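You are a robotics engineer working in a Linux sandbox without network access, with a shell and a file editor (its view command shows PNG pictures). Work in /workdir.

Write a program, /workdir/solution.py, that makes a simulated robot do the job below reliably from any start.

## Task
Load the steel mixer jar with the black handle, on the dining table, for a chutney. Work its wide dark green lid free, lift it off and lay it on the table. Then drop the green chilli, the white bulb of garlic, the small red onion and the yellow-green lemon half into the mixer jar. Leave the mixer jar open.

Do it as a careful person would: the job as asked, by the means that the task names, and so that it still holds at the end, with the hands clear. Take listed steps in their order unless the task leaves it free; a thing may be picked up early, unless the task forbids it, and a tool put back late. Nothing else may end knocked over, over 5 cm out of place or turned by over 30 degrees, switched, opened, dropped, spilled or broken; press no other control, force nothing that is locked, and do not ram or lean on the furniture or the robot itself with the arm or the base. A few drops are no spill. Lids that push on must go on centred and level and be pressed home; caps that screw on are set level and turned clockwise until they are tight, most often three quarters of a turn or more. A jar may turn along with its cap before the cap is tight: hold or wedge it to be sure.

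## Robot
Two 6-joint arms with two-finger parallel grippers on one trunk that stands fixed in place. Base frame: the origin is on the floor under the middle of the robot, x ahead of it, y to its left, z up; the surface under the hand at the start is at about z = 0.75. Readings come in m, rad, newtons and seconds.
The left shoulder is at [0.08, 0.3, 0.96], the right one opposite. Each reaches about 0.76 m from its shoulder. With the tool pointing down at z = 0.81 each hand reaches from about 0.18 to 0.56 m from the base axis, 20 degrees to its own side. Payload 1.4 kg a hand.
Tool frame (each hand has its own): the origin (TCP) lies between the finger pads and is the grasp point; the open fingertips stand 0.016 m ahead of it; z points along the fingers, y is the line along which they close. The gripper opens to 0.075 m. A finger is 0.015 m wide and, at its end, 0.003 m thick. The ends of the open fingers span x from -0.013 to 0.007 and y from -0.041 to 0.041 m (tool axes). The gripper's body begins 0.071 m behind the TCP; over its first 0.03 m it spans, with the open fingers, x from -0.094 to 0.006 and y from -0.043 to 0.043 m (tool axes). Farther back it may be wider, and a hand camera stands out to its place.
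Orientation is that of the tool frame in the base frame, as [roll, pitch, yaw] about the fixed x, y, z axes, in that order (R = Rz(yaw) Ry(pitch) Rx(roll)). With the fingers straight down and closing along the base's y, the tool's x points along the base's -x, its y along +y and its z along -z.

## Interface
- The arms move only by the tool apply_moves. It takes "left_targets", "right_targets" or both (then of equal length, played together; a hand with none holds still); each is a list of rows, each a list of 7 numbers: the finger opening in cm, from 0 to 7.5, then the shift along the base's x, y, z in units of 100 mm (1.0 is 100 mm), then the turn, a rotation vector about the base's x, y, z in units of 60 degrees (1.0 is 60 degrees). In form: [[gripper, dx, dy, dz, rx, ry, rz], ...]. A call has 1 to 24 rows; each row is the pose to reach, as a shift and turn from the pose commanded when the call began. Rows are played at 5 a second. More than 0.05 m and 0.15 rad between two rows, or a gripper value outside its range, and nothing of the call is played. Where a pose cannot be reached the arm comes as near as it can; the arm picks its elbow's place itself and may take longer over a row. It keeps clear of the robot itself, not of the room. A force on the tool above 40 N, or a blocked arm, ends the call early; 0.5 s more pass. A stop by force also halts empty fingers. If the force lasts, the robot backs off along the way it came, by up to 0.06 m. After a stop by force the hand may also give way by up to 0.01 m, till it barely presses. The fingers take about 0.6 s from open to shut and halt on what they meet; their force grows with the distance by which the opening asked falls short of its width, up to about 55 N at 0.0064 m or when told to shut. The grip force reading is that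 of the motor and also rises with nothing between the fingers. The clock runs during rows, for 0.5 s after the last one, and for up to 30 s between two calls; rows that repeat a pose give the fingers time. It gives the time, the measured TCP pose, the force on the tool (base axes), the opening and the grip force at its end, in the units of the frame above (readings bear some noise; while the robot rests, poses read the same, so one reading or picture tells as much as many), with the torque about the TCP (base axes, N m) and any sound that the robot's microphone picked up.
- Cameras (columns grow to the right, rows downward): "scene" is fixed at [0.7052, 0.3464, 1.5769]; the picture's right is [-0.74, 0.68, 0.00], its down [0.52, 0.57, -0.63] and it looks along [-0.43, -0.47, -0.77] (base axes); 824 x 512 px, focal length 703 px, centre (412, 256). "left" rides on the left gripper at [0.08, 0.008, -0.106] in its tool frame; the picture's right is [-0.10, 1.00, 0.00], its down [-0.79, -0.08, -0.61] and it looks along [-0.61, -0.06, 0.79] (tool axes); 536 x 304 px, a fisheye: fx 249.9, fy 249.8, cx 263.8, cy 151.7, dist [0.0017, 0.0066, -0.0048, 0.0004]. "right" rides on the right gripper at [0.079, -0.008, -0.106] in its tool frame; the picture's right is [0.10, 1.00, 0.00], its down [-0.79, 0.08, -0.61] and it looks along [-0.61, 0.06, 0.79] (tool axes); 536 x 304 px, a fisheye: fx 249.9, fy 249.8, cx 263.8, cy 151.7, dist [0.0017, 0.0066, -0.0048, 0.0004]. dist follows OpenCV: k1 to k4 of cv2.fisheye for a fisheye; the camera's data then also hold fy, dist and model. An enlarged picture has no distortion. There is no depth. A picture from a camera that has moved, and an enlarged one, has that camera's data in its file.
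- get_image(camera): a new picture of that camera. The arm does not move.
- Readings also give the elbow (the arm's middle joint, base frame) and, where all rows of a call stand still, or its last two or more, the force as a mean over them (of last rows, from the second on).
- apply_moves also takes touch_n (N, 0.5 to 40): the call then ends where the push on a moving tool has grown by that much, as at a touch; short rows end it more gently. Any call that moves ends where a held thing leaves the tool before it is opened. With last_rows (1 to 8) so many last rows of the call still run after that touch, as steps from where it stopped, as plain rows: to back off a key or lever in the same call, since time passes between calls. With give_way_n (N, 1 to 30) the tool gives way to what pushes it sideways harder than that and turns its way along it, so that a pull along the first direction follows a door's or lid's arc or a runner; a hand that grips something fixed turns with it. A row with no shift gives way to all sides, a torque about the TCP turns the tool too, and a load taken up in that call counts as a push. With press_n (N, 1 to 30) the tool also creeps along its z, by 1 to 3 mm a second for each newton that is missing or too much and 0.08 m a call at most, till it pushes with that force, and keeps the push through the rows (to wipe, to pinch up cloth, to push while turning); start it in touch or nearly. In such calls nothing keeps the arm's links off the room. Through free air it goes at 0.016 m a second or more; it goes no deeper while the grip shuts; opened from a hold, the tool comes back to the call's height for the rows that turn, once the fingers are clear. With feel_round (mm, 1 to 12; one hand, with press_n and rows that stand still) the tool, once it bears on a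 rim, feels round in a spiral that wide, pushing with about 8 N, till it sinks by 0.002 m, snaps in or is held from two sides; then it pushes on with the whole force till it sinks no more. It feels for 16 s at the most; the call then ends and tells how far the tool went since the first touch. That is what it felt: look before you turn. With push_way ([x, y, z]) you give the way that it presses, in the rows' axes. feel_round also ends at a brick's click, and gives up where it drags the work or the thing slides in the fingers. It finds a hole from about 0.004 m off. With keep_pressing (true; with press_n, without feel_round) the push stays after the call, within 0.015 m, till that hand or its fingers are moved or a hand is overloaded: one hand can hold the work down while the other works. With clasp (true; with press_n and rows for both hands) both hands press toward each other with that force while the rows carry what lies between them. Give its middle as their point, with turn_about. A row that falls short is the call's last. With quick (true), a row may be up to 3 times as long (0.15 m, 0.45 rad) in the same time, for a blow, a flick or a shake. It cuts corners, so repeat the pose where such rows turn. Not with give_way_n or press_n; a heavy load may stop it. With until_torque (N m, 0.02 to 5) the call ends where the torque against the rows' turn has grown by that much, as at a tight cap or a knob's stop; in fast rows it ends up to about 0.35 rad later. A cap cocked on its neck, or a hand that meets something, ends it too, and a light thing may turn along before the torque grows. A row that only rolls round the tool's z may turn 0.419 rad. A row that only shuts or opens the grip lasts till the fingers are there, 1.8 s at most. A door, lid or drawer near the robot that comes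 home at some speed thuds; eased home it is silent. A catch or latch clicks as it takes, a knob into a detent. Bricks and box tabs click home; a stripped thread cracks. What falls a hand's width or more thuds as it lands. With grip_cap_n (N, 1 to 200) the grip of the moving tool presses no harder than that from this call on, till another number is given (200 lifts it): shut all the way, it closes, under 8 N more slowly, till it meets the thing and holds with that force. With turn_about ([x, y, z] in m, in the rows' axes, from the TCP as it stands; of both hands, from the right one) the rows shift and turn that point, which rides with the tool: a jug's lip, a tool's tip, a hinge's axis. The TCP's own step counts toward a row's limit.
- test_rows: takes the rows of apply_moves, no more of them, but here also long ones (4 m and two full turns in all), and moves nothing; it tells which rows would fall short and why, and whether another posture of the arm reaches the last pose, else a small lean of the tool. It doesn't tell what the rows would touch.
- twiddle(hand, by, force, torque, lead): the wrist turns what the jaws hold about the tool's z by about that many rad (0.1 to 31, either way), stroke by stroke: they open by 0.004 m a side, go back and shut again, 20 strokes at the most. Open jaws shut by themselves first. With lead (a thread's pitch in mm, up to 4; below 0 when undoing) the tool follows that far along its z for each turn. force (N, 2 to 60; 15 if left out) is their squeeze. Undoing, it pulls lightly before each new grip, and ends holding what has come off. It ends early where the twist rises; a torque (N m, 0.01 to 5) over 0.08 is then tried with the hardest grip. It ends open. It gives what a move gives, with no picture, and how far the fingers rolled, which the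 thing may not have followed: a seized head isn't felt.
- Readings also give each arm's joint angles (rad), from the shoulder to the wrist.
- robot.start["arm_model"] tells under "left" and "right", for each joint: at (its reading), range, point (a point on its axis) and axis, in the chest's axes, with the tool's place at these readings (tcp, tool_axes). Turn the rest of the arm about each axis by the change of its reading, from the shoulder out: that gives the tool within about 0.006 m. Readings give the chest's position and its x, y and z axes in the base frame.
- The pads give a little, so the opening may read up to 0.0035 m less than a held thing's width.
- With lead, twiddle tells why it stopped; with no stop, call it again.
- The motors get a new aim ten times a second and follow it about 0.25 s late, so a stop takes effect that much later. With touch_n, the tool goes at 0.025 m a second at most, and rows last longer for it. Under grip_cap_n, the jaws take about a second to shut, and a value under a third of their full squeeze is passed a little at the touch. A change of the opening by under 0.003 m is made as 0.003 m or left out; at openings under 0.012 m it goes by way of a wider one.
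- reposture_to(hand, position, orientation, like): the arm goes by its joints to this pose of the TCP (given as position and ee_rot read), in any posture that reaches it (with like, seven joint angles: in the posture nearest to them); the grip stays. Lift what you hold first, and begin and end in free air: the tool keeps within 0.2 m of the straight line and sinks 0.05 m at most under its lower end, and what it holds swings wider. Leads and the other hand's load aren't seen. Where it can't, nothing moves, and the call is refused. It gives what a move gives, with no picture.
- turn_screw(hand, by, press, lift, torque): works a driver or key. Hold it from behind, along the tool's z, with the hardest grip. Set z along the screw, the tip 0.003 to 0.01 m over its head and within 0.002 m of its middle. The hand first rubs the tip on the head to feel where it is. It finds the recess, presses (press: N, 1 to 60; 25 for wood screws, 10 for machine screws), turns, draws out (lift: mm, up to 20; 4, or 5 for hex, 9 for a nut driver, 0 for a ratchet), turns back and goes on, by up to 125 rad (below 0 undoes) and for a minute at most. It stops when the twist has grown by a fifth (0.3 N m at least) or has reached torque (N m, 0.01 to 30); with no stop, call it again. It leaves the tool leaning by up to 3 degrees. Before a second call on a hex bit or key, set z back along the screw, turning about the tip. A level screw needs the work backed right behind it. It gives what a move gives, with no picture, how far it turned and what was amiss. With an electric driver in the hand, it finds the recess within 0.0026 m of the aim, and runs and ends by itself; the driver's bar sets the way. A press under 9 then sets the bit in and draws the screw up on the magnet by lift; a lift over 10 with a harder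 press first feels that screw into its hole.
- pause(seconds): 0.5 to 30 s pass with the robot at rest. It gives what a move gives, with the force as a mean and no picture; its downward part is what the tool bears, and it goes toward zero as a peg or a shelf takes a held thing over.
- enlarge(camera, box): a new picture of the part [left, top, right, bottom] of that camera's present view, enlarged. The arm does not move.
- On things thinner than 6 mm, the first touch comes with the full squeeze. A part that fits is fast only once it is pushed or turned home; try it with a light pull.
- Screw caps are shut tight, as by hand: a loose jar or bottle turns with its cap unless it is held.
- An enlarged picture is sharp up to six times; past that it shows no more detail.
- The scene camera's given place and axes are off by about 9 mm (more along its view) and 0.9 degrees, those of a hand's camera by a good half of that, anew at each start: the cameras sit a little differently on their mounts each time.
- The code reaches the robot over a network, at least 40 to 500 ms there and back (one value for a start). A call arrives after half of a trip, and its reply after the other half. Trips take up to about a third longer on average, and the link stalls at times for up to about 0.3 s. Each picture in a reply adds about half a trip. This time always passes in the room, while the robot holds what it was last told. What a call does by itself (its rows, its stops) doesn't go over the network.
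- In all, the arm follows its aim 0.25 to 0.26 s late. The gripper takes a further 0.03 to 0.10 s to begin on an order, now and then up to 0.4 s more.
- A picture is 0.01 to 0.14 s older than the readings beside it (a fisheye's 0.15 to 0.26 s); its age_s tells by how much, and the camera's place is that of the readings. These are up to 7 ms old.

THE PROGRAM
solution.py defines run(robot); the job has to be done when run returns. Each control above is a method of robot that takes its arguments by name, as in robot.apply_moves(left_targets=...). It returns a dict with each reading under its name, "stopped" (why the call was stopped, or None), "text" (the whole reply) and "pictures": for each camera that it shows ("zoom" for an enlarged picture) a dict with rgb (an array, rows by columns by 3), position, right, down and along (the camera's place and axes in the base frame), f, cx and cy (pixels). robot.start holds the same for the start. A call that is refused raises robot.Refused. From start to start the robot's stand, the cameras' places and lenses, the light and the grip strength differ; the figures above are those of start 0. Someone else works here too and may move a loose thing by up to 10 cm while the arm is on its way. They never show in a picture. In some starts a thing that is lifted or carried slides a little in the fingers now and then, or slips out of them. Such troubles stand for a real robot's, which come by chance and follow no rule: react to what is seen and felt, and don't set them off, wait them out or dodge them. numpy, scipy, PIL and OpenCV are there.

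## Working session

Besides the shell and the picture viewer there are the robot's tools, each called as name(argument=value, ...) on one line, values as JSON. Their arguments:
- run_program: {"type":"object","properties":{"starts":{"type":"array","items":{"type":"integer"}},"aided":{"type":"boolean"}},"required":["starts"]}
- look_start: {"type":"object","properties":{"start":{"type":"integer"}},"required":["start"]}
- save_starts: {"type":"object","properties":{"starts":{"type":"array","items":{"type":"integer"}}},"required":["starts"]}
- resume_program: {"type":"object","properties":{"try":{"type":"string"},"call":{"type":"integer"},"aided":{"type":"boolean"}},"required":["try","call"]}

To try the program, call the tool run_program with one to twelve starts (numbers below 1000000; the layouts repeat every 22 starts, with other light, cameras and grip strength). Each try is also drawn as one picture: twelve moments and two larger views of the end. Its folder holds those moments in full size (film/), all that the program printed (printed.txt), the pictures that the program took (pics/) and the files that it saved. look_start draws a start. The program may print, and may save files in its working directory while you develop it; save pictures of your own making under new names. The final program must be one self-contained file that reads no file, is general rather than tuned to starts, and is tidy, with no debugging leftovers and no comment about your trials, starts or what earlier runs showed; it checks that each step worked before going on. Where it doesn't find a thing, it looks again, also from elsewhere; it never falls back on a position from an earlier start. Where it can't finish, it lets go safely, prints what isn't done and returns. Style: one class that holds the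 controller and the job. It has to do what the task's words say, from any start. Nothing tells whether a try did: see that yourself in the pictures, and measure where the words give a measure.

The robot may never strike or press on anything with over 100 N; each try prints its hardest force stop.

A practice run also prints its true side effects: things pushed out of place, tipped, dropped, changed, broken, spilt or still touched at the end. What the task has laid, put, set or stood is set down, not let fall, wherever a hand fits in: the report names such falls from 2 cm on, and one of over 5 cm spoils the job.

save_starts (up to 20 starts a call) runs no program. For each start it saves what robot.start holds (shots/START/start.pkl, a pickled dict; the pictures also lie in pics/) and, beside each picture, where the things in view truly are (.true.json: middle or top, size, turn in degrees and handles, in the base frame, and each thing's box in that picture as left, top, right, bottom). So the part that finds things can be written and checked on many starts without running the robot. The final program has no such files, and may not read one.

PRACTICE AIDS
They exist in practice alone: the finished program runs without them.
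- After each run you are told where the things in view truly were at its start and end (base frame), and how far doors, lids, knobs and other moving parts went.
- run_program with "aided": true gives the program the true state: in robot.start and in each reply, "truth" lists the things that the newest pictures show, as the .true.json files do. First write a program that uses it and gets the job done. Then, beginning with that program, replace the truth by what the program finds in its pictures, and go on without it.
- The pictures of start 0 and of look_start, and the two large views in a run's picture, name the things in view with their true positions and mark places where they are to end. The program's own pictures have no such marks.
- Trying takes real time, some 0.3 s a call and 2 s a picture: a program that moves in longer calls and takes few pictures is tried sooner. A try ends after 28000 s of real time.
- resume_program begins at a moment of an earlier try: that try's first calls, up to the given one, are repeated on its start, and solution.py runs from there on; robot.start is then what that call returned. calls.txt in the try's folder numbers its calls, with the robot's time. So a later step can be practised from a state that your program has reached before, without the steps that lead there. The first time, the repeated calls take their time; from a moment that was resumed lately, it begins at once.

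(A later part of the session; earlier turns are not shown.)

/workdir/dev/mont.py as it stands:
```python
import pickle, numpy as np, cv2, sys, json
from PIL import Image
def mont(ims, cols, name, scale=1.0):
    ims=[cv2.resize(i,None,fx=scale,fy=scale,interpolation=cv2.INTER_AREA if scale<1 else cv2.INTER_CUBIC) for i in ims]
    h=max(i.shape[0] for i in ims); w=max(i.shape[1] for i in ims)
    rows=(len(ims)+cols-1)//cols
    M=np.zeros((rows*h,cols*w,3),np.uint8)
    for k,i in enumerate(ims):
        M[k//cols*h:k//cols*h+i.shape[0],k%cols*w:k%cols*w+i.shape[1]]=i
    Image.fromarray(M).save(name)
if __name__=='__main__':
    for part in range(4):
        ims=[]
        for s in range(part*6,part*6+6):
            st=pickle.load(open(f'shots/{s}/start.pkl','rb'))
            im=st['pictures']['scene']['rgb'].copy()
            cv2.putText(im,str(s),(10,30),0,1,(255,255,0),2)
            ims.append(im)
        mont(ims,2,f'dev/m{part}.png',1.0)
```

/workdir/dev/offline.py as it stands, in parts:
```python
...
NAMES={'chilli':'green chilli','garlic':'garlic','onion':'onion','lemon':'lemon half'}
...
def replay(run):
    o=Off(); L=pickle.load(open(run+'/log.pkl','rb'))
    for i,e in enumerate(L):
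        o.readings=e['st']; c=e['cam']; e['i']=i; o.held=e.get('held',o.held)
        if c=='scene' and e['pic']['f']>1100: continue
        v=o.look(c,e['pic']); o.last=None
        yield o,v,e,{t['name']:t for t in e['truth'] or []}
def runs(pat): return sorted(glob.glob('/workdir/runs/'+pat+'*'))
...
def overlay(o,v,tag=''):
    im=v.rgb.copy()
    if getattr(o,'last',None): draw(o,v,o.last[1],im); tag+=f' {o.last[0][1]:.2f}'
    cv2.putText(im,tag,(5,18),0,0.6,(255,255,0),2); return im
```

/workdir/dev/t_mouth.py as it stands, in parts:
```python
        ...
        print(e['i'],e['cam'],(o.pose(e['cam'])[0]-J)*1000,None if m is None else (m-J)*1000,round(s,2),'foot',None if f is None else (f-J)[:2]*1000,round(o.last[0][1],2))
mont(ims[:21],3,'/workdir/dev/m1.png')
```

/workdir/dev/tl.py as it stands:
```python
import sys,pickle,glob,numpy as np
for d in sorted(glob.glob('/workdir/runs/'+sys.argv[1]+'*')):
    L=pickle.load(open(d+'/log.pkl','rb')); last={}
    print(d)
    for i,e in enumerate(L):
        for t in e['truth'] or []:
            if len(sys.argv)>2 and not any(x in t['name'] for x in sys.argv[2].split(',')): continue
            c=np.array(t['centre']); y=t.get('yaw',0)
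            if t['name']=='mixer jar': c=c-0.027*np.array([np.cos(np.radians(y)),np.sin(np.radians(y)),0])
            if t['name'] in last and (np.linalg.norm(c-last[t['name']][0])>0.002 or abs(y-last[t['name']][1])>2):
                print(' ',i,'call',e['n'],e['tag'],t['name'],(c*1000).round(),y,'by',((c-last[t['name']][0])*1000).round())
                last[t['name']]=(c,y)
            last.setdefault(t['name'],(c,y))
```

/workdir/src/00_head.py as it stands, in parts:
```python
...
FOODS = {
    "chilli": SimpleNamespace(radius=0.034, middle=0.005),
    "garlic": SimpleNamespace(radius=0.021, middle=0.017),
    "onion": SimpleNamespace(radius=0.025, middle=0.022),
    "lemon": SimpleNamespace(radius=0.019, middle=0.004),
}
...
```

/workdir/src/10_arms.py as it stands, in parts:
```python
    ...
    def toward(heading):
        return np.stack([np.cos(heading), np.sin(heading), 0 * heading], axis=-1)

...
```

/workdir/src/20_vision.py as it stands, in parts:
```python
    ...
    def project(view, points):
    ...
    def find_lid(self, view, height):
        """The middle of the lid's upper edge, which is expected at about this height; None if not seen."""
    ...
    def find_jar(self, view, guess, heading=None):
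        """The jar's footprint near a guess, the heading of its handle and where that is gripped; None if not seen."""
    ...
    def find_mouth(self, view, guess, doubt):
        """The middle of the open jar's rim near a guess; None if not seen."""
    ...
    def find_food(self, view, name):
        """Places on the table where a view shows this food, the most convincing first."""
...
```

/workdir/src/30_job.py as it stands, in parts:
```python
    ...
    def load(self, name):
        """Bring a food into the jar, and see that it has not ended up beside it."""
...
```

run_program(starts=[0,2,3,4,5,6], aided=true)

```text
start 0: the program ran to its end; ended at 492 s after 382 calls; force stops 0; side effects: none; picture: runs/008_start0/film.png
truly, at the start (base frame, m): mixer jar middle [0.52, 0.097, 0.834], turned 90.0 degrees; green chilli middle [0.36, 0.191, 0.755], turned -90.0 degrees; garlic middle [0.36, -0.07, 0.769], turned -90.0 degrees; onion middle [0.34, 0.06, 0.773], turned -90.0 degrees; lemon half middle [0.33, -0.17, 0.76], turned -90.0 degrees; steel plate middle [0.58, -0.29, 0.762], turned 102.0 degrees; mixer jar lid middle [0.52, 0.07, 0.93], turned 90.0 degrees; steel bowl middle [0.63, -0.34, 0.773], turned 157.0 degrees; steel tumbler middle [0.8, -0.4, 0.8], turned -90.0 degrees
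truly, at the end (base frame, m): mixer jar middle [0.52, 0.092, 0.834], turned 90.0 degrees; green chilli middle [0.525, 0.066, 0.787], turned 158.0 degrees; garlic middle [0.51, 0.043, 0.802], turned -61.0 degrees; onion middle [0.404, 0.089, 0.773], turned -94.0 degrees; lemon half middle [0.538, 0.081, 0.803], turned -9.0 degrees; steel plate middle [0.58, -0.29, 0.762], turned 102.0 degrees; steel bowl middle [0.63, -0.34, 0.773], turned 157.0 degrees; mixer jar lid middle [0.625, -0.09, 0.779], turned 79.0 degrees
truly, parts that move: spice mill drawer slides from 0 (shut) to 70 (open) mm: 0 at the start, 0 to 0 on the way, 0 at the end; spice mill crank turns from 0 (shut) to 360 (open) degrees: 0 at the start, 0 to 0 on the way, 0 at the end
Setback: the jar's handle is nowhere to be seen.
Setback: the target is not where it was.
pull 11 pop None [ 13.  30. -35.] [ -1.   9. 106.] [ 1.  1. -9.] [-0.  1. 25.]
Setback: the left hand was stopped: stopped in row 4 (left hand): the arm was blocked (forearm on something outside); the commanded pose is now the measured one.
Setback: the target is not where it was.
chilli miss [ 5.  4. -0.] table 0.7544
Setback: the target is not where it was.
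garlic miss [-2. -0.  0.] table 0.7504
Setback: the target is not where it was.
onion miss [10.  2. -0.] table 0.752
onion miss [ 6.  1. -0.] table 0.7514
onion miss [ 4.  1. -0.] table 0.752
Setback: the target is not where it was.
Setback: the target is not where it was.
Setback: the target is not where it was.
Setback: the target is not where it was.
Setback: the target is not where it was.
Setback: the target is not where it was.
Setback: the target is not where it was.
lemon miss [-2. -2.  0.] table 0.7498
Setback: the target is not where it was.
Setback: the chilli is not where it was.
Setback: the chilli is nowhere to be seen.
Setback: the chilli is nowhere to be seen.
Setback: the chilli is nowhere to be seen.
Setback: the chilli is nowhere to be seen.
Setback: the chilli is nowhere to be seen.
Setback: the chilli is nowhere to be seen.
Setback: the chilli is nowhere to be seen.
Setback: the garlic is not where it was.
Setback: the garlic is nowhere to be seen.
Setback: the garlic is nowhere to be seen.
Setback: the garlic is nowhere to be seen.
Setback: the garlic is nowhere to be seen.
Setback: the garlic is nowhere to be seen.
Setback: the garlic is nowhere to be seen.
Setback: the garlic is nowhere to be seen.
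Not done: not in the jar: chilli, garlic, onion.

start 2: the program ran to its end; ended at 312 s after 244 calls; force stops 0; side effects: none; picture: runs/008_start2/film.png
truly, at the start (base frame, m): mixer jar middle [0.52, 0.047, 0.834], turned 90.0 degrees; green chilli middle [0.36, 0.141, 0.755], turned -90.0 degrees; garlic middle [0.36, -0.12, 0.769], turned -90.0 degrees; onion middle [0.34, 0.01, 0.773], turned -90.0 degrees; lemon half middle [0.33, -0.22, 0.76], turned -90.0 degrees; steel plate middle [0.58, -0.34, 0.762], turned 102.0 degrees; steel bowl middle [0.63, -0.39, 0.773], turned 157.0 degrees; mixer jar lid middle [0.52, 0.02, 0.93], turned 90.0 degrees; steel tumbler middle [0.8, -0.45, 0.8], turned -90.0 degrees
truly, at the end (base frame, m): mixer jar middle [0.521, 0.036, 0.834], turned 87.0 degrees; green chilli middle [0.512, 0.008, 0.786], turned -58.0 degrees; garlic middle [0.502, -0.009, 0.802], turned -68.0 degrees; onion middle [0.533, 0.02, 0.808], turned -169.0 degrees; lemon half middle [0.517, 0.007, 0.837], turned -73.0 degrees; steel plate middle [0.58, -0.34, 0.762], turned 102.0 degrees; steel bowl middle [0.63, -0.39, 0.773], turned 157.0 degrees; mixer jar lid middle [0.644, -0.131, 0.771], turned 71.0 degrees
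truly, parts that move: spice mill drawer slides from 0 (shut) to 70 (open) mm: 0 at the start, 0 to 0 on the way, 0 at the end; spice mill crank turns from 0 (shut) to 360 (open) degrees: 0 at the start, 0 to 0 on the way, 0 at the end
pull 9 pop None [ 18.  28. -33.] [ 3. 10. 79.] [  8.  18. -24.] [ 4.  6. 54.]
chilli miss [ 5. -6. -0.] table 0.7538
chilli miss [ 1. -1. -0.] table 0.7535
Setback: the target is not where it was.
garlic miss [ 7. -4. -0.] table 0.7509
garlic miss [ 8. -3. -0.] table 0.7507
garlic miss [ 8. -3. -0.] table 0.7508
Setback: the target is not where it was.
onion miss [ 5.  2. -0.] table 0.7529
onion miss [ 4.  2. -0.] table 0.7529
Setback: the target is not where it was.
lemon miss [ 1.  4. -0.] table 0.7501
Setback: the right hand was stopped: stopped in row 3 (right hand): the held thing left the tool; the commanded pose is now the measured one.
Setback: the right hand has no hold of the lemon.
lemon miss [ 1.  4. -0.] table 0.7502
Setback: the target is not where it was.
Setback: the target is not where it was.
Setback: the target is not where it was.
Setback: the target is not where it was.
Setback: the target is not where it was.
Setback: the target is not where it was.
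Setback: the target is not where it was.
Setback: the target is not where it was.
Not done: not in the jar: garlic.

start 3: the program ran to its end; ended at 372 s after 279 calls; force stops 0; side effects: none; picture: runs/008_start3/film.png
truly, at the start (base frame, m): mixer jar middle [0.52, 0.097, 0.834], turned 90.0 degrees; green chilli middle [0.36, 0.191, 0.755], turned -90.0 degrees; garlic middle [0.36, -0.07, 0.769], turned -90.0 degrees; onion middle [0.34, 0.06, 0.773], turned -90.0 degrees; lemon half middle [0.33, -0.17, 0.76], turned -90.0 degrees; steel plate middle [0.58, -0.29, 0.762], turned 102.0 degrees; steel bowl middle [0.63, -0.34, 0.773], turned 157.0 degrees; mixer jar lid middle [0.52, 0.07, 0.93], turned 90.0 degrees; steel tumbler middle [0.8, -0.4, 0.8], turned -90.0 degrees
truly, at the end (base frame, m): mixer jar middle [0.515, 0.078, 0.834], turned 93.0 degrees; green chilli middle [0.519, 0.044, 0.787], turned -20.0 degrees; garlic middle [0.507, 0.029, 0.803], turned -48.0 degrees; onion middle [0.385, 0.08, 0.774], turned -77.0 degrees; lemon half middle [0.513, 0.07, 0.802], turned -41.0 degrees; steel plate middle [0.58, -0.29, 0.762], turned 102.0 degrees; steel bowl middle [0.63, -0.34, 0.773], turned 157.0 degrees; mixer jar lid middle [0.616, -0.093, 0.779], turned 76.0 degrees
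truly, parts that move: spice mill drawer slides from 0 (shut) to 70 (open) mm: 0 at the start, 0 to 0 on the way, 0 at the end; spice mill crank turns from 0 (shut) to 360 (open) degrees: 0 at the start, 0 to 0 on the way, 0 at the end
pull 7 pop None [  8.  17. -20.] [ 8.  2. 80.] [  1.   7. -12.] [ 5.  2. 49.]
chilli miss [ 4. -4. -0.] table 0.7497
garlic miss [-1. -4. -0.] table 0.7516
Setback: the target is not where it was.
onion miss [ 8. -0. -0.] table 0.7503
onion miss [ 4. -1. -0.] table 0.7503
Setback: the target is not where it was.
Setback: the target is not where it was.
Setback: the target is not where it was.
Setback: the target is not where it was.
Setback: the target is not where it was.
Setback: the target is not where it was.
Setback: the target is not where it was.
lemon miss [ 3. -3. -0.] table 0.7502
Setback: the jar's mouth is not where it was.
Setback: the target is not where it was.
Setback: the chilli is not where it was.
Setback: the chilli is nowhere to be seen.
Setback: the chilli is nowhere to be seen.
Setback: the chilli is nowhere to be seen.
Setback: the chilli is nowhere to be seen.
Setback: the chilli is nowhere to be seen.
Setback: the chilli is nowhere to be seen.
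Setback: the chilli is not where it was.
Not done: not in the jar: chilli, onion.

start 4: the program ran to its end; ended at 246 s after 194 calls; force stops 0; side effects: none; picture: runs/008_start4/film.png
truly, at the start (base frame, m): mixer jar middle [0.47, 0.047, 0.834], turned 90.0 degrees; green chilli middle [0.31, 0.141, 0.755], turned -90.0 degrees; garlic middle [0.31, -0.12, 0.769], turned -90.0 degrees; onion middle [0.29, 0.01, 0.773], turned -90.0 degrees; lemon half middle [0.28, -0.22, 0.76], turned -90.0 degrees; steel plate middle [0.53, -0.34, 0.762], turned 102.0 degrees; steel bowl middle [0.58, -0.39, 0.773], turned 157.0 degrees; mixer jar lid middle [0.47, 0.02, 0.93], turned 90.0 degrees; steel tumbler middle [0.75, -0.45, 0.8], turned -90.0 degrees; jar lid middle [0.79, -0.16, 0.811], turned -99.0 degrees; plastic jar middle [0.79, -0.16, 0.783], turned -99.0 degrees
truly, at the end (base frame, m): mixer jar middle [0.463, 0.033, 0.834], turned 91.0 degrees; green chilli middle [0.472, 0.013, 0.787], turned -18.0 degrees; garlic middle [0.476, -0.015, 0.801], turned -100.0 degrees; onion middle [0.451, 0.02, 0.815], turned -122.0 degrees; lemon half middle [0.486, -0.022, 0.833], turned 172.0 degrees; steel plate middle [0.53, -0.34, 0.762], turned 102.0 degrees; steel bowl middle [0.58, -0.39, 0.773], turned 157.0 degrees; mixer jar lid middle [0.589, -0.133, 0.771], turned 72.0 degrees
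truly, parts that move: spice mill drawer slides from 0 (shut) to 70 (open) mm: 0 at the start, 0 to 0 on the way, 0 at the end; spice mill crank turns from 0 (shut) to 360 (open) degrees: 0 at the start, 0 to 0 on the way, 0 at the end
pull 6 pop None [ 14.  19. -21.] [ 3.  8. 70.] [  4.   9. -14.] [ 7.  6. 50.]
chilli miss [ 5. -5. -0.] table 0.752
chilli miss [ 4. -2. -0.] table 0.7521
Setback: the target is not where it was.
garlic miss [ 1. -4. -0.] table 0.7508
onion miss [ 5. -1. -0.] table 0.7522
lemon miss [-0. -3. -0.] table 0.7502
Setback: the target is not where it was.
Setback: the target is not where it was.
Setback: the target is not where it was.
Setback: the target is not where it was.
Setback: the target is not where it was.
Setback: the target is not where it was.
Setback: the target is not where it was.
Setback: the target is not where it was.
Not done: not in the jar: garlic.

start 5: the program ran to its end; ended at 277 s after 231 calls; force stops 0; side effects: none; picture: runs/008_start5/film.png
truly, at the start (base frame, m): mixer jar middle [0.52, 0.047, 0.834], turned 90.0 degrees; green chilli middle [0.36, 0.141, 0.755], turned -90.0 degrees; garlic middle [0.36, -0.12, 0.769], turned -90.0 degrees; onion middle [0.34, 0.01, 0.773], turned -90.0 degrees; lemon half middle [0.33, -0.22, 0.76], turned -90.0 degrees; steel plate middle [0.58, -0.34, 0.762], turned 102.0 degrees; steel bowl middle [0.63, -0.39, 0.773], turned 157.0 degrees; mixer jar lid middle [0.52, 0.02, 0.93], turned 90.0 degrees; steel tumbler middle [0.8, -0.45, 0.8], turned -90.0 degrees
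truly, at the end (base frame, m): mixer jar middle [0.512, 0.047, 0.834], turned 87.0 degrees; onion middle [0.497, 0.035, 0.817], turned -88.0 degrees; steel plate middle [0.58, -0.34, 0.762], turned 102.0 degrees; steel bowl middle [0.63, -0.39, 0.773], turned 157.0 degrees; mixer jar lid middle [0.63, -0.111, 0.771], turned 67.0 degrees
truly, parts that move: spice mill drawer slides from 0 (shut) to 70 (open) mm: 0 at the start, 0 to 0 on the way, 0 at the end
pull 5 pop None [ 15.  12. -20.] [ 8.  7. 60.] [ 1. -0. -4.] [ 6.  1. 37.]
chilli miss [ 1. -5. -0.] table 0.7488
garlic miss [ 5.  1. -0.] table 0.7512
garlic miss [ 6.  1. -0.] table 0.7513
garlic miss [ 8.  1. -0.] table 0.7511
onion miss [ 7.  2. -0.] table 0.7518
onion miss [ 7.  5. -0.] table 0.7519
onion miss [12.  4. -0.] table 0.7614
lemon miss [-5. -1. -0.] table 0.751
Setback: the target is not where it was.
Setback: the garlic is not where it was.
Setback: the target is not where it was.
Setback: the target is not where it was.
Setback: the garlic is not where it was.
Setback: the target is not where it was.
Setback: the target is not where it was.
Setback: the garlic is not where it was.
Not done: not in the jar: garlic.

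start 6: the program ran to its end; ended at 266 s after 174 calls; force stops 0; side effects: none; picture: runs/008_start6/film.png
truly, at the start (base frame, m): mixer jar middle [0.52, 0.097, 0.834], turned 90.0 degrees; green chilli middle [0.36, 0.191, 0.755], turned -90.0 degrees; garlic middle [0.36, -0.07, 0.769], turned -90.0 degrees; onion middle [0.34, 0.06, 0.773], turned -90.0 degrees; lemon half middle [0.33, -0.17, 0.76], turned -90.0 degrees; steel plate middle [0.58, -0.29, 0.762], turned 102.0 degrees; mixer jar lid middle [0.52, 0.07, 0.93], turned 90.0 degrees; steel bowl middle [0.63, -0.34, 0.773], turned 157.0 degrees; steel tumbler middle [0.8, -0.4, 0.8], turned -90.0 degrees
truly, at the end (base frame, m): mixer jar middle [0.52, 0.097, 0.834], turned 88.0 degrees; green chilli middle [0.53, 0.075, 0.787], turned -26.0 degrees; garlic middle [0.529, 0.049, 0.801], turned -128.0 degrees; onion middle [0.505, 0.086, 0.816], turned -86.0 degrees; lemon half middle [0.542, 0.045, 0.832], turned 159.0 degrees; steel plate middle [0.58, -0.29, 0.762], turned 102.0 degrees; steel bowl middle [0.63, -0.34, 0.773], turned 157.0 degrees; mixer jar lid middle [0.613, -0.08, 0.771], turned 70.0 degrees
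truly, parts that move: spice mill drawer slides from 0 (shut) to 70 (open) mm: 0 at the start, 0 to 0 on the way, 0 at the end; spice mill crank turns from 0 (shut) to 360 (open) degrees: 0 at the start, 0 to 0 on the way, 0 at the end
pull 5 pop None [ 15.  13. -22.] [ 6.  8. 60.] [ 4.  2. -4.] [ 3.  2. 34.]
chilli miss [ 5. -0. -0.] table 0.749
chilli miss [ 5. -6. -0.] table 0.7495
chilli miss [ 1. -3. -0.] table 0.7493
garlic miss [ 4.  2. -0.] table 0.7516
onion miss [ 9. -1. -1.] table 0.7545
onion miss [11. -2. -2.] table 0.7621
onion miss [-3. -1.  1.] table 0.7542
lemon miss [ 1.  3. -0.] table 0.7507
Done: the lid lies on the table and all four ingredients are in the open jar.
```

```bash
cd /workdir && cat > dev/mv.sh <<'EOF'
#!/bin/bash
# mv.sh run from to
awk -v a=$2 -v b=$3 '$1>=a && $1<=b' /workdir/runs/$1*/moves.txt | sed -e 's/remove_lid\.//; s/load\.//; s/close_in\.//; s/, /,/g; s/stopped in row/STOP/; s/; the commanded.*//' -e "s/{'press_n': \([0-9.]*\).*}/press\1/" | cut -c1-190
EOF
chmod +x dev/mv.sh; grep -n "blocked" runs/008_start0/moves.txt | cut -c1-60; python dev/tl.py 008_start0 mixer,onion; dev/mv.sh 008_start0 8 22;  dev/mv.sh 008_start0 58 72
```

```text
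80:68 t87 load.pick.close_in.go l n4 g5.0 d[-7.1, 3.4, -47.0
/workdir/runs/008_start0
  16 call 32 remove_lid.take_knob.close_in.locate_knob mixer jar [530.  69. 837.] 95.0 by [10. -1.  3.]
  16 call 32 remove_lid.take_knob.close_in.locate_knob mixer jar lid [537.  73. 933.] 95.0 by [17.  3.  3.]
  19 call 58 remove_lid.locate_knob mixer jar [528.  70. 837.] 91.0 by [-2.  1.  0.]
  19 call 58 remove_lid.locate_knob mixer jar lid [625. -90. 779.] 79.0 by [  88. -163. -154.]
  20 call 61 let_go_of_jar mixer jar [520.  66. 834.] 90.0 by [-8. -4. -3.]
  48 call 152 load.drop.close_in.locate_mouth onion [475.  93. 981.] -78.0 by [135.  33. 208.]
  49 call 154 load.drop.close_in.locate_mouth onion [513.  72. 946.] -77.0 by [ 38. -21. -35.]
  50 call 157 load.drop.close_in.locate_mouth onion [ 444.   48. 1016.] -86.0 by [-69. -24.  70.]
  51 call 159 load.drop.close_in.locate_mouth onion [ 465.   84. 1015.] -81.0 by [21. 36. -1.]
  52 call 162 load.drop.close_in.locate_mouth onion [515.  66. 948.] -80.0 by [ 50. -18. -67.]
  53 call 165 load.drop.close_in.locate_mouth onion [ 446.   31. 1001.] -89.0 by [-69. -35.  53.]
  54 call 167 load.drop.close_in.locate_mouth onion [ 468.   82. 1003.] -81.0 by [22. 51.  2.]
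  55 call 170 load.drop.close_in.locate_mouth onion [514.  67. 949.] -80.0 by [ 46. -15. -54.]
  56 call 173 load.drop.close_in.locate_mouth onion [444.  32. 998.] -89.0 by [-70. -35.  49.]
  57 call 175 load.drop.close_in.locate_mouth onion [ 466.   85. 1006.] -81.0 by [22. 53.  8.]
  58 call 178 load.drop.close_in.locate_mouth onion [515.  67. 953.] -81.0 by [ 49. -18. -53.]
  59 call 188 load.pick.close_in.locate_food onion [404.  89. 773.] -94.0 by [-111.   22. -180.]
8 t11 survey.lookouts.park.travel r n8 g7.5 d[-115.9,-142.4,-40.5]  -> [307.7,-333.6,949.8] F[4.1,0.6,0.9] w74.9  
9 PIC 6 scene hold_jar.search_handle.<genexpr>.lookouts
10 t15 hold_jar.search_handle.face_jar.travel l n9 g7.5 d[85.4,-201.2,21.5]  -> [382.3,129.4,973.4] F[-3.7,2.2,-0.6] w74.9  
11 PIC 7 left hold_jar.search_handle.face_jar
12 t17 hold_jar.search_handle.face_jar.park.travel l n9 g7.5 d[-82.3,200.6,-23.4]  -> [304.5,331.3,947.4] F[2.0,0.3,0.9] w74.9  
13 t21 hold_jar.search_handle.face_jar.travel r n12 g7.5 d[95.1,309.1,20.3]  -> [397.7,-24.4,970.8] F[-6.1,-5.1,-2.7] w74.9  
14 PIC 8 right hold_jar.search_handle.face_jar
15 PIC 9 scene hold_jar.search_handle
16 t24 hold_jar.search_handle.<genexpr>.lookouts.park.travel r n12 g7.5 d[-97.7,-305.6,-20.8]  -> [305.2,-328.4,948.1] F[2.7,0.4,1.1] w74.9  
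17 PIC 10 scene hold_jar.search_handle.<genexpr>.lookouts
18 t27 hold_jar.search_handle.face_jar.travel l n9 g7.5 d[83.4,-203.0,22.6]  -> [384.0,129.7,974.0] F[-3.1,2.2,-1.7] w74.9  
19 PIC 11 left hold_jar.search_handle.face_jar
20 t31 hold_jar.travel l n11 g6.0 d[165.3,132.0,-92.7]  -> [560.0,257.6,880.6] F[-12.5,-3.3,-1.6] w60.1  
21 PIC 12 left hold_jar.locate_handle
22 t32 hold_jar.travel l n3 g6.0 d[-37.3,27.6,10.8]  -> [516.4,284.0,887.7] F[6.7,1.9,1.1] w60.1  
58 PIC 19 right locate_knob
59 t75 let_go_of_jar.release l n2 g5.0 d[0.0,0.0,0.0]  -> [526.0,168.9,854.7] F[1.1,-0.7,-1.6] w50.4  
60 t77 let_go_of_jar.withdraw l n7 g5.0 d[-16.7,111.7,36.0]  -> [508.7,277.9,896.3] F[-3.0,-1.6,0.0] w50.4  
61 PIC 20 left let_go_of_jar
62 t81 pick.park.travel r n13 g5.9 d[-262.3,-208.9,125.6]  -> [298.3,-325.7,950.6] F[2.5,0.3,-1.2] w58.8  
63 t83 pick.travel l n8 g5.0 d[-136.6,-81.0,-11.4]  -> [370.7,198.8,883.7] F[4.9,-2.4,-0.3] w50.4  
64 PIC 21 left pick.locate_food
65 t85 pick.go l n4 g5.0 d[-0.0,-22.8,-53.7]  -> [373.0,176.7,835.4] F[-4.2,3.1,1.5] w50.4  
66 t86 pick.go l n2 g5.0 d[-2.3,-0.7,-5.4]  -> [371.5,175.0,831.0] F[-0.8,-0.2,1.9] w50.4  
67 PIC 22 left pick.locate_food
68 t87 pick.go l n4 g5.0 d[-7.1,3.4,-47.0]  -> [369.5,174.9,793.9] F[0.8,-0.6,0.5] w50.4  STOP 4 (left hand): the arm was blocked (forearm on something outside)
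69 t89 withdraw l n6 g5.0 d[-5.1,3.5,91.1]  -> [361.6,179.8,883.7] F[2.4,-0.5,-0.9] w50.4  
70 PIC 23 left pick.locate_food
71 t95 pick.travel l n24 g5.0 d[65.6,13.4,1.2]  -> [428.8,190.9,881.6] F[6.3,-0.8,-0.6] w50.4  
72 t96 pick.travel l n2 g5.0 d[2.7,0.6,0.1]  -> [430.5,192.4,882.0] F[4.7,-1.1,0.8] w50.4  
```

View /workdir/runs/008_start0/film.png

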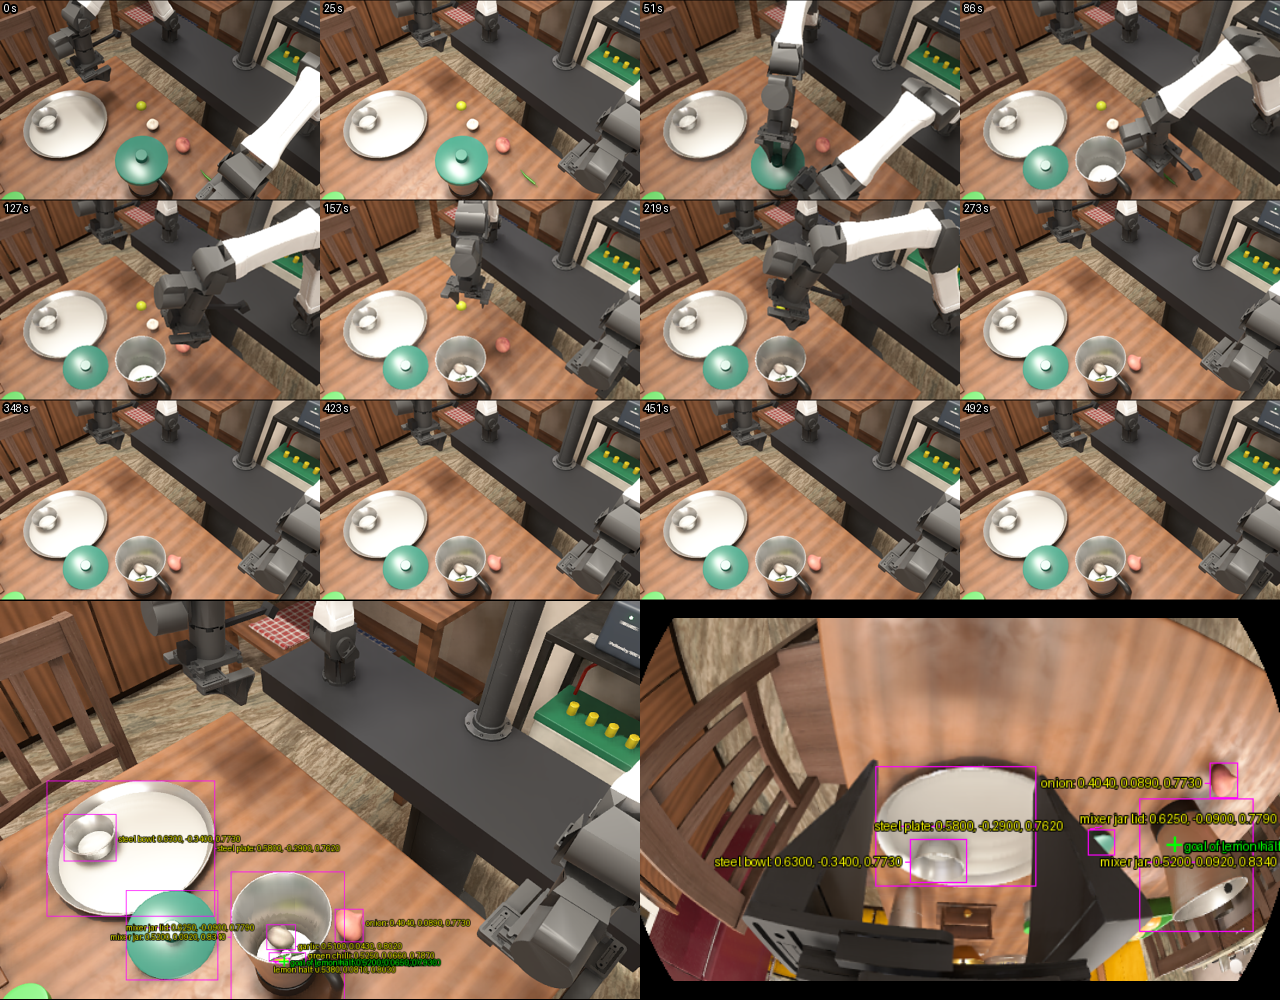

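```bash
cd /workdir/dev && python - <<'EOF'
import pickle
for n,w,k,r in pickle.load(open('/workdir/runs/008_start0/moves.pkl','rb')):
    if n in(66,68): print(n,{a:r[a] for a in r if a.startswith('left')})
    if n==68: print(r['text'][:300])
EOF
cat > t_view.py <<'EOF'
from offline import *
# t_view run what idx,idx ...
ims=[]; args=sys.argv[1:]
for pat,what,idx in zip(args[::3],args[1::3],args[2::3]):
  idx=[int(i) for i in idx.split(',')]
  for o,v,e,T in replay(runs(pat)[0]):
    if 'mixer jar' in T:
        t=T['mixer jar']; yaw=np.radians(t['yaw']); J=np.array(t['centre'])-0.027*o.toward(yaw); J[2]=0.75
        o.jar=SimpleNamespace(foot=J,heading=yaw)
    if e['i'] not in idx: continue
    info=''
    if what=='mouth': m=o.find_mouth(v,J+[0,0,0.168],0.03); info=(o.last[0][0][:3]-J-[0,0,0.168])*1000,np.degrees(o.last[0][0][3:])
    if what=='jar': m=o.find_jar(v,J+[0.01,0.01,0]); info=(o.last[0][0][:3]-J)*1000,np.degrees(o.last[0][0][3:]),m is not None
    if what=='lid': m=o.find_lid(v,T['mixer jar lid']['centre'][2]-0.005); info=(o.last[0][0][:3]-T['mixer jar lid']['centre'])*1000,np.degrees(o.last[0][0][3:])
    im=overlay(o,v,str(e['i']))
    if what in FOODS:
        f=o.find_food(v,what); info=[((s.place*1000).round(),round(s.score,2),round(s.radius*1000,1)) for s in f],T.get(NAMES[what],{}).get('centre')
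        for s in f: cv2.circle(im,tuple(o.project(v,s.place).round().astype(int)),4,(0,255,255),1)
    print(pat,e['i'],e['cam'],e['tag'][-30:],info)
    if what!='raw': im[~v.usable]=im[~v.usable]//2+np.array([0,0,60],np.uint8)
    if im.shape[1]>536: im=cv2.resize(im,(489,304),interpolation=cv2.INTER_AREA)
    ims.append(im)
    if e['i']==max(idx): break
mont(ims,3,'/workdir/dev/m1.png')
EOF
python t_view.py 008_start0 mouth 48,49,50,51 008_start0 jar 7,11,12,14 008_start0 raw 19; grep -n "PIC" ../runs/008_start0/moves.txt | sed -n '66,80p' | cut -c1-90
```

```text
66 {'left_position': [0.3715, 0.175, 0.831], 'left_ee_rot': [3.135, -0.004, 1.56], 'left_ft_force': [-0.8, -0.2, 1.9], 'left_moment': [-0.06, 0.07, -0.06], 'left_gripper_width': 0.0504, 'left_grip_force': 0.1, 'left_joint angles': [0.501, 0.45, 0.0, 1.887, 0.801, 1.576, -1.08], 'left_elbow': [0.178, 0.2349, 1.198], "left joints allow a turn about the tool's z of": [0.873, -3.316]}
68 {'left_position': [0.3695, 0.1749, 0.7939], 'left_ee_rot': [3.131, 0.0, 1.562], 'left_ft_force': [0.8, -0.6, 0.5], 'left_moment': [0.01, 0.0, 0.01], 'left_gripper_width': 0.0504, 'left_grip_force': 0.2, 'left_joint angles': [0.503, 0.518, 0.0, 1.953, 0.658, 1.576, -1.077], 'left_elbow': [0.1918, 0.2271, 1.189], "left joints allow a turn about the tool's z of": [0.873, -3.316]}
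clock: 87.3
left_position: [0.3695, 0.1749, 0.7939]
left_ee_rot: [3.131, 0.0, 1.562]
left_ft_force: [0.8, -0.6, 0.5]
left_moment: [0.01, 0.0, 0.01]
left_gripper_width: 0.0504
left_grip_force: 0.2
left_joint angles: [0.503, 0.518, 0.0, 1.953, 0.658, 1.576, -1.077]
left_elbow: [0.1918, 0.2271, 1.189]

008_start0 48 left oad.drop.close_in.locate_mouth (array([ -5.2, -10.2,  23.9]), array([-3.3, -4.1]))
008_start0 49 left oad.drop.close_in.locate_mouth (array([ -4.8, -13. ,  17. ]), array([-3.1, -4.7]))
008_start0 50 left oad.drop.close_in.locate_mouth (array([ -7.5, -19.3,  30.9]), array([-4.4, -5. ]))
008_start0 51 left oad.drop.close_in.locate_mouth (array([ -4.3, -12.3,  28.9]), array([-3.5, -4.8]))
008_start0 7 left old_jar.search_handle.face_jar (array([ 18.4, -29. ,  13.5]), array([  -2.4,    2.8, -268.9]), True)
008_start0 11 left old_jar.search_handle.face_jar (array([ 22.5, -33. ,   6.7]), array([  -3.9,    3.6, -271.6]), True)
008_start0 12 left old_jar.close_in.locate_handle (array([28.2,  2.3,  1.8]), array([   2.7,   -9.3, -270.2]), True)
008_start0 14 left old_jar.close_in.locate_handle (array([ 9.2, -3.9,  0.5]), array([   2.6,   -5.9, -270.2]), True)
008_start0 19 right remove_lid.locate_knob 
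226:214 PIC 68 left check_table.lookouts
228:216 PIC 69 left check_table.lookouts
231:219 PIC 70 right check_table.lookouts
233:221 PIC 71 right check_table.lookouts
236:224 PIC 72 right load.pick.close_in.locate_food
238:226 PIC 73 scene load.<genexpr>.lookouts
240:228 PIC 74 left load.<genexpr>.lookouts
242:230 PIC 75 left load.<genexpr>.lookouts
245:233 PIC 76 right load.<genexpr>.lookouts
247:235 PIC 77 right load.<genexpr>.lookouts
249:237 PIC 78 scene load.<genexpr>.lookouts
251:239 PIC 79 left load.<genexpr>.lookouts
253:241 PIC 80 left load.<genexpr>.lookouts
256:244 PIC 81 right load.<genexpr>.lookouts
258:246 PIC 82 right load.<genexpr>.lookouts
```

View /workdir/dev/m1.png

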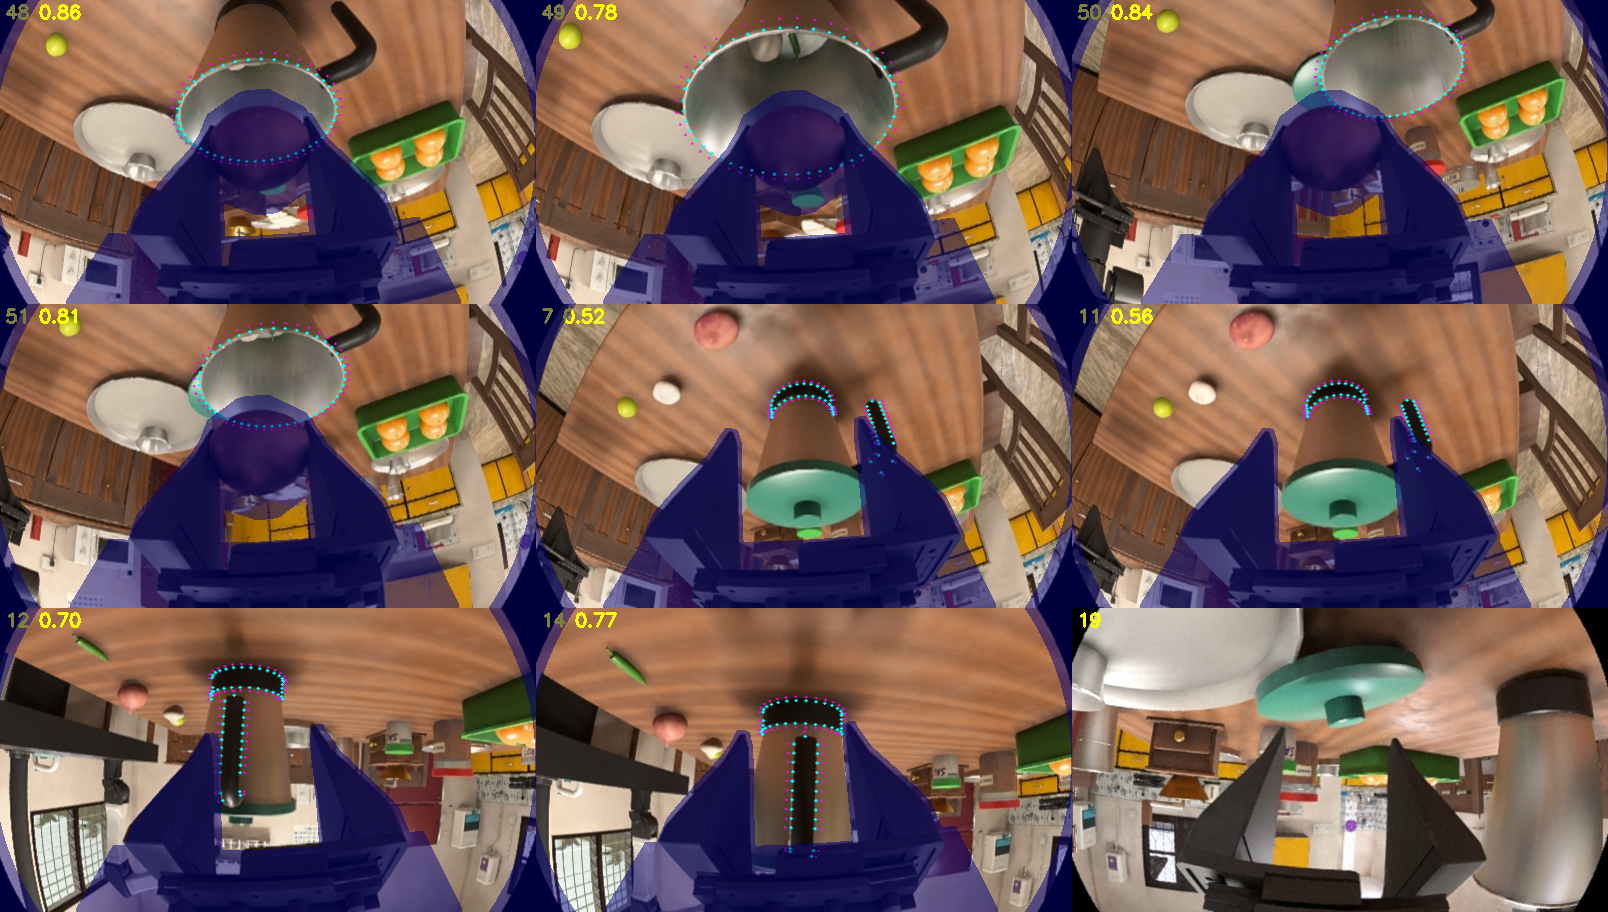

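```bash
cd /workdir && dev/mv.sh 008_start0 150 160; dev/mv.sh 008_start0 22 58 | grep -v PIC | cut -c1-150; grep -l blocked runs/008*/moves.txt; ls runs/008_start0/film
```

```text
150 t195 pick.withdraw l n5 g0.0 d[0.0,0.0,80.0]  -> [326.8,45.7,829.3] F[-1.8,1.2,-1.8] w52.5  
151 t198 drop.travel l n11 g0.0 d[145.5,36.5,149.9]  -> [475.7,81.4,986.4] F[-6.5,3.1,-3.4] w52.5  
152 PIC 48 left drop.locate_mouth
153 t200 drop.go l n4 g0.0 d[39.3,-25.6,-34.8]  -> [514.3,56.6,951.5] F[-6.9,3.8,-3.7] w52.5  
154 PIC 49 left drop.locate_mouth
155 t202 drop.travel.withdraw l n5 g0.0 d[-43.5,22.5,55.1]  -> [475.3,77.0,999.3] F[5.7,-2.8,1.7] w52.5  
156 t203 drop.travel l n4 g0.0 d[-30.7,-45.7,28.4]  -> [442.1,31.4,1027.0] F[4.6,-3.1,1.7] w52.5  
157 PIC 50 left drop.locate_mouth
158 t204 drop.travel l n3 g0.0 d[26.5,39.8,-12.9]  -> [465.4,71.4,1023.7] F[-2.9,2.3,-2.3] w52.5  
159 PIC 51 left drop.locate_mouth
160 t207 drop.go l n6 g0.0 d[50.0,-17.6,-66.6]  -> [513.2,55.2,954.5] F[-6.1,3.3,-2.6] w52.5  
22 t32 hold_jar.travel l n3 g6.0 d[-37.3,27.6,10.8]  -> [516.4,284.0,887.7] F[6.7,1.9,1.1] w60.1  
24 t35 hold_jar.go l n6 g6.0 d[-1.9,-63.1,-50.2]  -> [512.0,222.7,833.5] F[4.9,2.3,-1.0] w60.1  
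25 t36 hold_jar.go l n2 g6.0 d[2.5,-1.8,4.0]  -> [514.0,221.9,836.5] F[4.6,0.9,-1.1] w60.1  
27 t37 hold_jar.go l n4 g6.0 d[6.1,-53.8,14.2]  -> [515.8,168.6,847.1] F[-2.1,-0.3,-2.5] w60.1  
28 t38 hold_jar.go l n2 g6.0 d[4.3,-0.5,3.6]  -> [522.9,168.1,856.6] F[-2.4,0.3,-0.6] w60.1  
30 t40 hold_jar.grip l n4 g0.0 d[0.0,0.0,0.0] {'grip_cap_n': 200} -> [524.3,167.7,857.0] F[0.7,0.6,-0.5] w17.4  
31 t44 take_knob.travel r n14 g7.5 d[162.8,343.8,50.0]  -> [464.7,11.5,1002.3] F[-3.0,-3.4,-1.1] w74.9  
33 t46 take_knob.go r n5 g7.5 d[38.2,31.3,-42.7]  -> [500.9,43.7,959.8] F[-1.7,-1.8,0.7] w74.9  
35 t48 take_knob.go r n4 g7.5 d[34.4,23.8,-23.9]  -> [537.4,71.2,938.5] F[-6.2,-4.2,-1.7] w74.9  
36 t49 take_knob.go r n2 g7.5 d[-2.1,-3.7,-2.6]  -> [536.2,68.6,937.1] F[-5.0,-3.5,-1.7] w74.9  
38 t51 take_knob.grip r n4 g0.0 d[0.0,0.0,0.0] {'grip_cap_n': 200} -> [536.7,67.4,936.8] F[-4.0,-2.2,-0.2] w30.7  
39 t52 work_lid_free l n1 g0.0 d[-0.0,-0.0,-4.0]  -> [522.4,167.0,855.7] F[3.8,0.9,0.3] w17.4  
39 t52 work_lid_free r n1 g0.0 d[-0.0,-0.0,10.0]  -> [535.7,66.6,938.1] F[-0.6,-0.3,-1.8] w30.7  
40 t52 work_lid_free l n1 g0.0 d[1.1,1.0,-3.4]  -> [519.5,165.1,854.7] F[3.5,-0.5,1.4] w17.4  
40 t52 work_lid_free r n1 g0.0 d[0.6,0.5,10.0]  -> [534.4,65.0,939.3] F[2.1,1.4,-2.3] w30.7  
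41 t53 work_lid_free l n1 g0.0 d[2.8,2.1,-2.7]  -> [517.5,164.8,853.5] F[-7.0,0.5,0.3] w17.4  
41 t53 work_lid_free r n1 g0.0 d[1.4,1.4,10.0]  -> [533.1,65.3,940.2] F[-10.1,-7.8,-7.3] w30.7  
42 t54 work_lid_free l n1 g0.0 d[4.0,2.3,-1.8]  -> [518.7,163.6,853.1] F[-8.5,-1.3,1.8] w17.4  
42 t54 work_lid_free r n1 g0.0 d[2.2,1.3,10.0]  -> [535.0,65.7,942.4] F[-9.0,-7.5,-9.7] w30.7  
43 t55 work_lid_free l n1 g0.0 d[3.3,3.0,-1.5]  -> [521.3,161.6,854.8] F[-9.2,-1.7,2.6] w17.4  
43 t55 work_lid_free r n1 g0.0 d[1.0,1.0,10.0]  -> [537.3,64.3,946.4] F[-14.0,-9.9,-12.4] w30.7  
44 t56 work_lid_free l n1 g0.0 d[1.7,4.2,-2.7]  -> [522.3,161.9,858.0] F[-8.4,-1.8,4.0] w17.4  
44 t56 work_lid_free r n1 g0.0 d[-0.4,1.9,10.0]  -> [537.8,65.5,951.6] F[-9.0,-7.2,-12.1] w30.7  
45 t56 work_lid_free l n1 g0.0 d[1.1,4.0,-5.0]  -> [522.8,162.0,858.2] F[-10.2,-2.8,5.2] w17.4  
45 t56 work_lid_free r n1 g0.0 d[-0.7,1.1,10.0]  -> [537.4,65.5,950.4] F[-6.6,-5.4,-13.4] w30.7  
46 t57 work_lid_free l n1 g0.0 d[0.8,4.0,-5.1]  -> [524.1,161.2,857.8] F[-8.6,-4.0,6.5] w17.4  
46 t57 work_lid_free r n1 g0.0 d[-0.4,1.1,10.0]  -> [538.9,65.2,960.0] F[-3.9,-2.4,-13.4] w30.7  
47 t58 work_lid_free l n1 g0.0 d[0.1,4.4,-4.8]  -> [526.5,165.6,855.4] F[-1.3,-2.5,5.6] w17.4  
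47 t58 work_lid_free r n1 g0.0 d[-1.3,1.3,3.0]  -> [539.5,67.2,953.1] F[9.8,8.4,-8.6] w30.7  
48 t59 work_lid_free l n1 g0.0 d[-1.4,1.8,-3.2]  -> [526.2,166.4,852.1] F[-1.9,-2.7,6.6] w17.4  
48 t59 work_lid_free r n1 g0.0 d[-1.7,0.1,3.0]  -> [539.0,67.9,950.2] F[3.3,3.0,-10.7] w30.7  
49 t60 work_lid_free l n1 g0.0 d[-1.2,1.3,-0.8]  -> [523.5,166.2,848.1] F[-4.8,-3.9,5.4] w17.4  
49 t60 work_lid_free r n1 g0.0 d[-1.4,-0.3,10.0]  -> [537.1,68.1,947.2] F[11.9,10.4,-9.5] w30.7  
50 t60 work_lid_free l n1 g0.0 d[0.4,1.4,-0.0]  -> [525.4,169.8,847.2] F[-1.4,-1.9,3.0] w17.7 pop 
50 t60 work_lid_free r n1 g0.0 d[-0.2,-0.4,10.0]  -> [536.2,68.3,961.5] F[-1.5,0.0,-5.1] w30.7 pop 
51 t62 work_lid_free l n4 g0.0 d[-12.8,-29.5,35.1]  -> [529.6,168.7,855.5] F[10.1,0.7,-1.6] w17.4  
52 t63 set_down.withdraw r n2 g0.0 d[1.1,-3.5,-17.3]  -> [532.7,68.4,995.3] F[-10.3,-7.5,-5.2] w30.7  
53 t67 set_down.travel r n15 g0.0 d[87.3,-168.4,-185.3]  -> [619.1,-100.9,816.0] F[-5.9,-1.2,1.1] w30.7  
54 t69 set_down.touch_down r n6 g0.0 d[0.0,0.0,0.0] press2.0 -> [623.4,-99.8,803.8] F[-2.1,-1.1,2.0] w30.7  
55 t71 set_down.touch_down r n6 g0.0 d[0.0,0.0,0.0] press2.0 -> [629.0,-97.9,799.1] F[-4.3,-1.6,4.7] w30.7  
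56 t72 set_down.release r n2 g5.9 d[0.0,0.0,0.0]  -> [628.6,-98.1,797.9] F[-1.1,0.0,2.2] w58.8  
57 t74 set_down.withdraw r n5 g5.9 d[-61.6,-20.8,42.1]  -> [562.4,-121.1,824.5] F[4.8,1.5,-1.1] w58.8  
runs/008_start0/moves.txt
00_0s.png
01_25s.png
02_51s.png
03_86s.png
04_127s.png
05_157s.png
06_219s.png
07_273s.png
08_348s.png
09_423s.png
10_451s.png
11_492s.png
```

```bash
cd /workdir/dev && cat > t_m2.py <<'EOF'
from offline import *
for o,v,e,T in replay(runs('008_start0')[0]):
    if e['i']==48: m=o.find_mouth(v,np.array([.52,.066,.918]),0.03); print(m*1000)
    if e['i']==49:
        for k in range(5): r=o.find_mouth(v,m,0.03); print(o.last[0][0]*1000,o.last[0][1])
        mont([overlay(o,v)],1,'/workdir/dev/m1.png'); break
EOF
python t_m2.py; cd ..; grep -n "garlic\|grip" runs/008_start2/moves.txt | cut -c1-50 | head -5;  dev/mv.sh 008_start2 92 116 | grep -v PIC | cut -c1-130
```

```text
[514.8  55.8 941.9]
[487.9 -23.5 950.7  20.9 -85.2] 0.7053696844931105
[487.9 -23.1 950.6  20.6 -81. ] 0.706514427514449
[515.   53.1 935.4 -55.7 -79.3] 0.7766716408007073
[487.9 -23.3 950.6  21.8 -79.3] 0.7068378366138721
[487.8 -22.9 950.9  20.8 -85. ] 0.7041164429351914
24:24 t30 remove_lid.hold_jar.grip l n4 g0.0 d[0.0
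32:32 t40 remove_lid.take_knob.grip r n4 g0.0 d[0.
83:73 t95 load.pick.grip l n4 g0.0 d[0.0, 0.0, 0.0
129:119 t153 load.pick.grip r n4 g0.0 d[0.0, 0.0, 
159:149 t191 load.pick.grip r n4 g0.0 d[0.0, 0.0, 
92 t120 pick.travel r n9 g7.5 d[51.4,196.1,-56.5]  -> [350.2,-134.0,899.8] F[-3.4,-2.2,-0.3] w74.8  
94 t122 pick.go r n4 g7.5 d[10.1,11.0,-57.8]  -> [363.5,-123.7,845.9] F[0.4,-0.5,0.6] w74.8  
95 t123 pick.go r n2 g7.5 d[-3.2,0.7,-3.9]  -> [360.0,-122.9,841.2] F[0.0,-0.1,0.9] w74.8  
97 t124 pick.go r n4 g7.5 d[-0.0,3.4,-57.2]  -> [362.5,-119.7,785.0] F[-1.4,-1.0,2.6] w74.8  
99 t126 pick.go r n2 g7.5 d[-5.1,2.0,-1.0]  -> [353.3,-118.4,778.4] F[2.6,0.9,-0.9] w74.8  
100 t127 pick.go r n2 g7.5 d[4.1,0.7,5.6]  -> [353.2,-119.5,779.3] F[-0.3,0.1,-1.8] w74.8  
102 t128 pick.go r n2 g7.5 d[5.7,0.7,4.7]  -> [358.0,-117.9,784.2] F[-2.8,-1.0,-0.8] w74.8  
103 t130 pick.touch_down r n6 g7.5 d[0.0,0.0,0.0] press3.5 -> [364.7,-114.0,777.2] F[1.5,1.1,1.9] w74.8  
104 t132 pick.touch_down r n6 g7.5 d[0.0,0.0,0.0] press3.5 -> [364.7,-114.0,767.0] F[-1.4,-0.5,7.1] w74.8  
105 t133 pick.touch_down r n6 g7.5 d[0.0,0.0,0.0] press3.5 -> [364.7,-114.0,767.0] F[-1.6,0.2,7.0] w74.8  
107 t135 pick.shift r n2 g7.5 d[0.0,0.0,22.0]  -> [357.3,-118.2,769.6] F[0.5,0.6,-2.3] w74.8  
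108 t136 pick.go r n2 g7.5 d[0.4,-0.4,9.4]  -> [359.5,-117.3,780.6] F[0.4,0.8,-1.5] w74.8  
109 t137 pick.touch_down r n6 g7.5 d[0.0,0.0,0.0] press3.5 -> [365.0,-115.5,773.3] F[-2.3,-0.3,1.8] w74.8  
110 t139 pick.touch_down r n6 g7.5 d[0.0,0.0,0.0] press3.5 -> [364.6,-114.7,767.0] F[-0.3,0.3,5.6] w74.8  
111 t141 pick.touch_down r n6 g7.5 d[0.0,0.0,0.0] press3.5 -> [364.5,-114.6,766.9] F[0.1,-0.4,6.4] w74.8  
113 t142 pick.shift r n2 g7.5 d[0.0,0.0,22.0]  -> [357.2,-118.8,769.4] F[0.5,0.2,-2.4] w74.8  
114 t143 pick.go r n2 g7.5 d[0.1,0.4,9.5]  -> [359.0,-117.2,780.0] F[0.7,-0.1,-3.2] w74.8  
115 t145 pick.touch_down r n6 g7.5 d[0.0,0.0,0.0] press3.5 -> [365.7,-113.9,773.5] F[0.2,0.7,2.2] w74.8  
116 t147 pick.touch_down r n6 g7.5 d[0.0,0.0,0.0] press3.5 -> [364.6,-114.5,767.2] F[-2.5,-0.7,5.7] w74.8  
```

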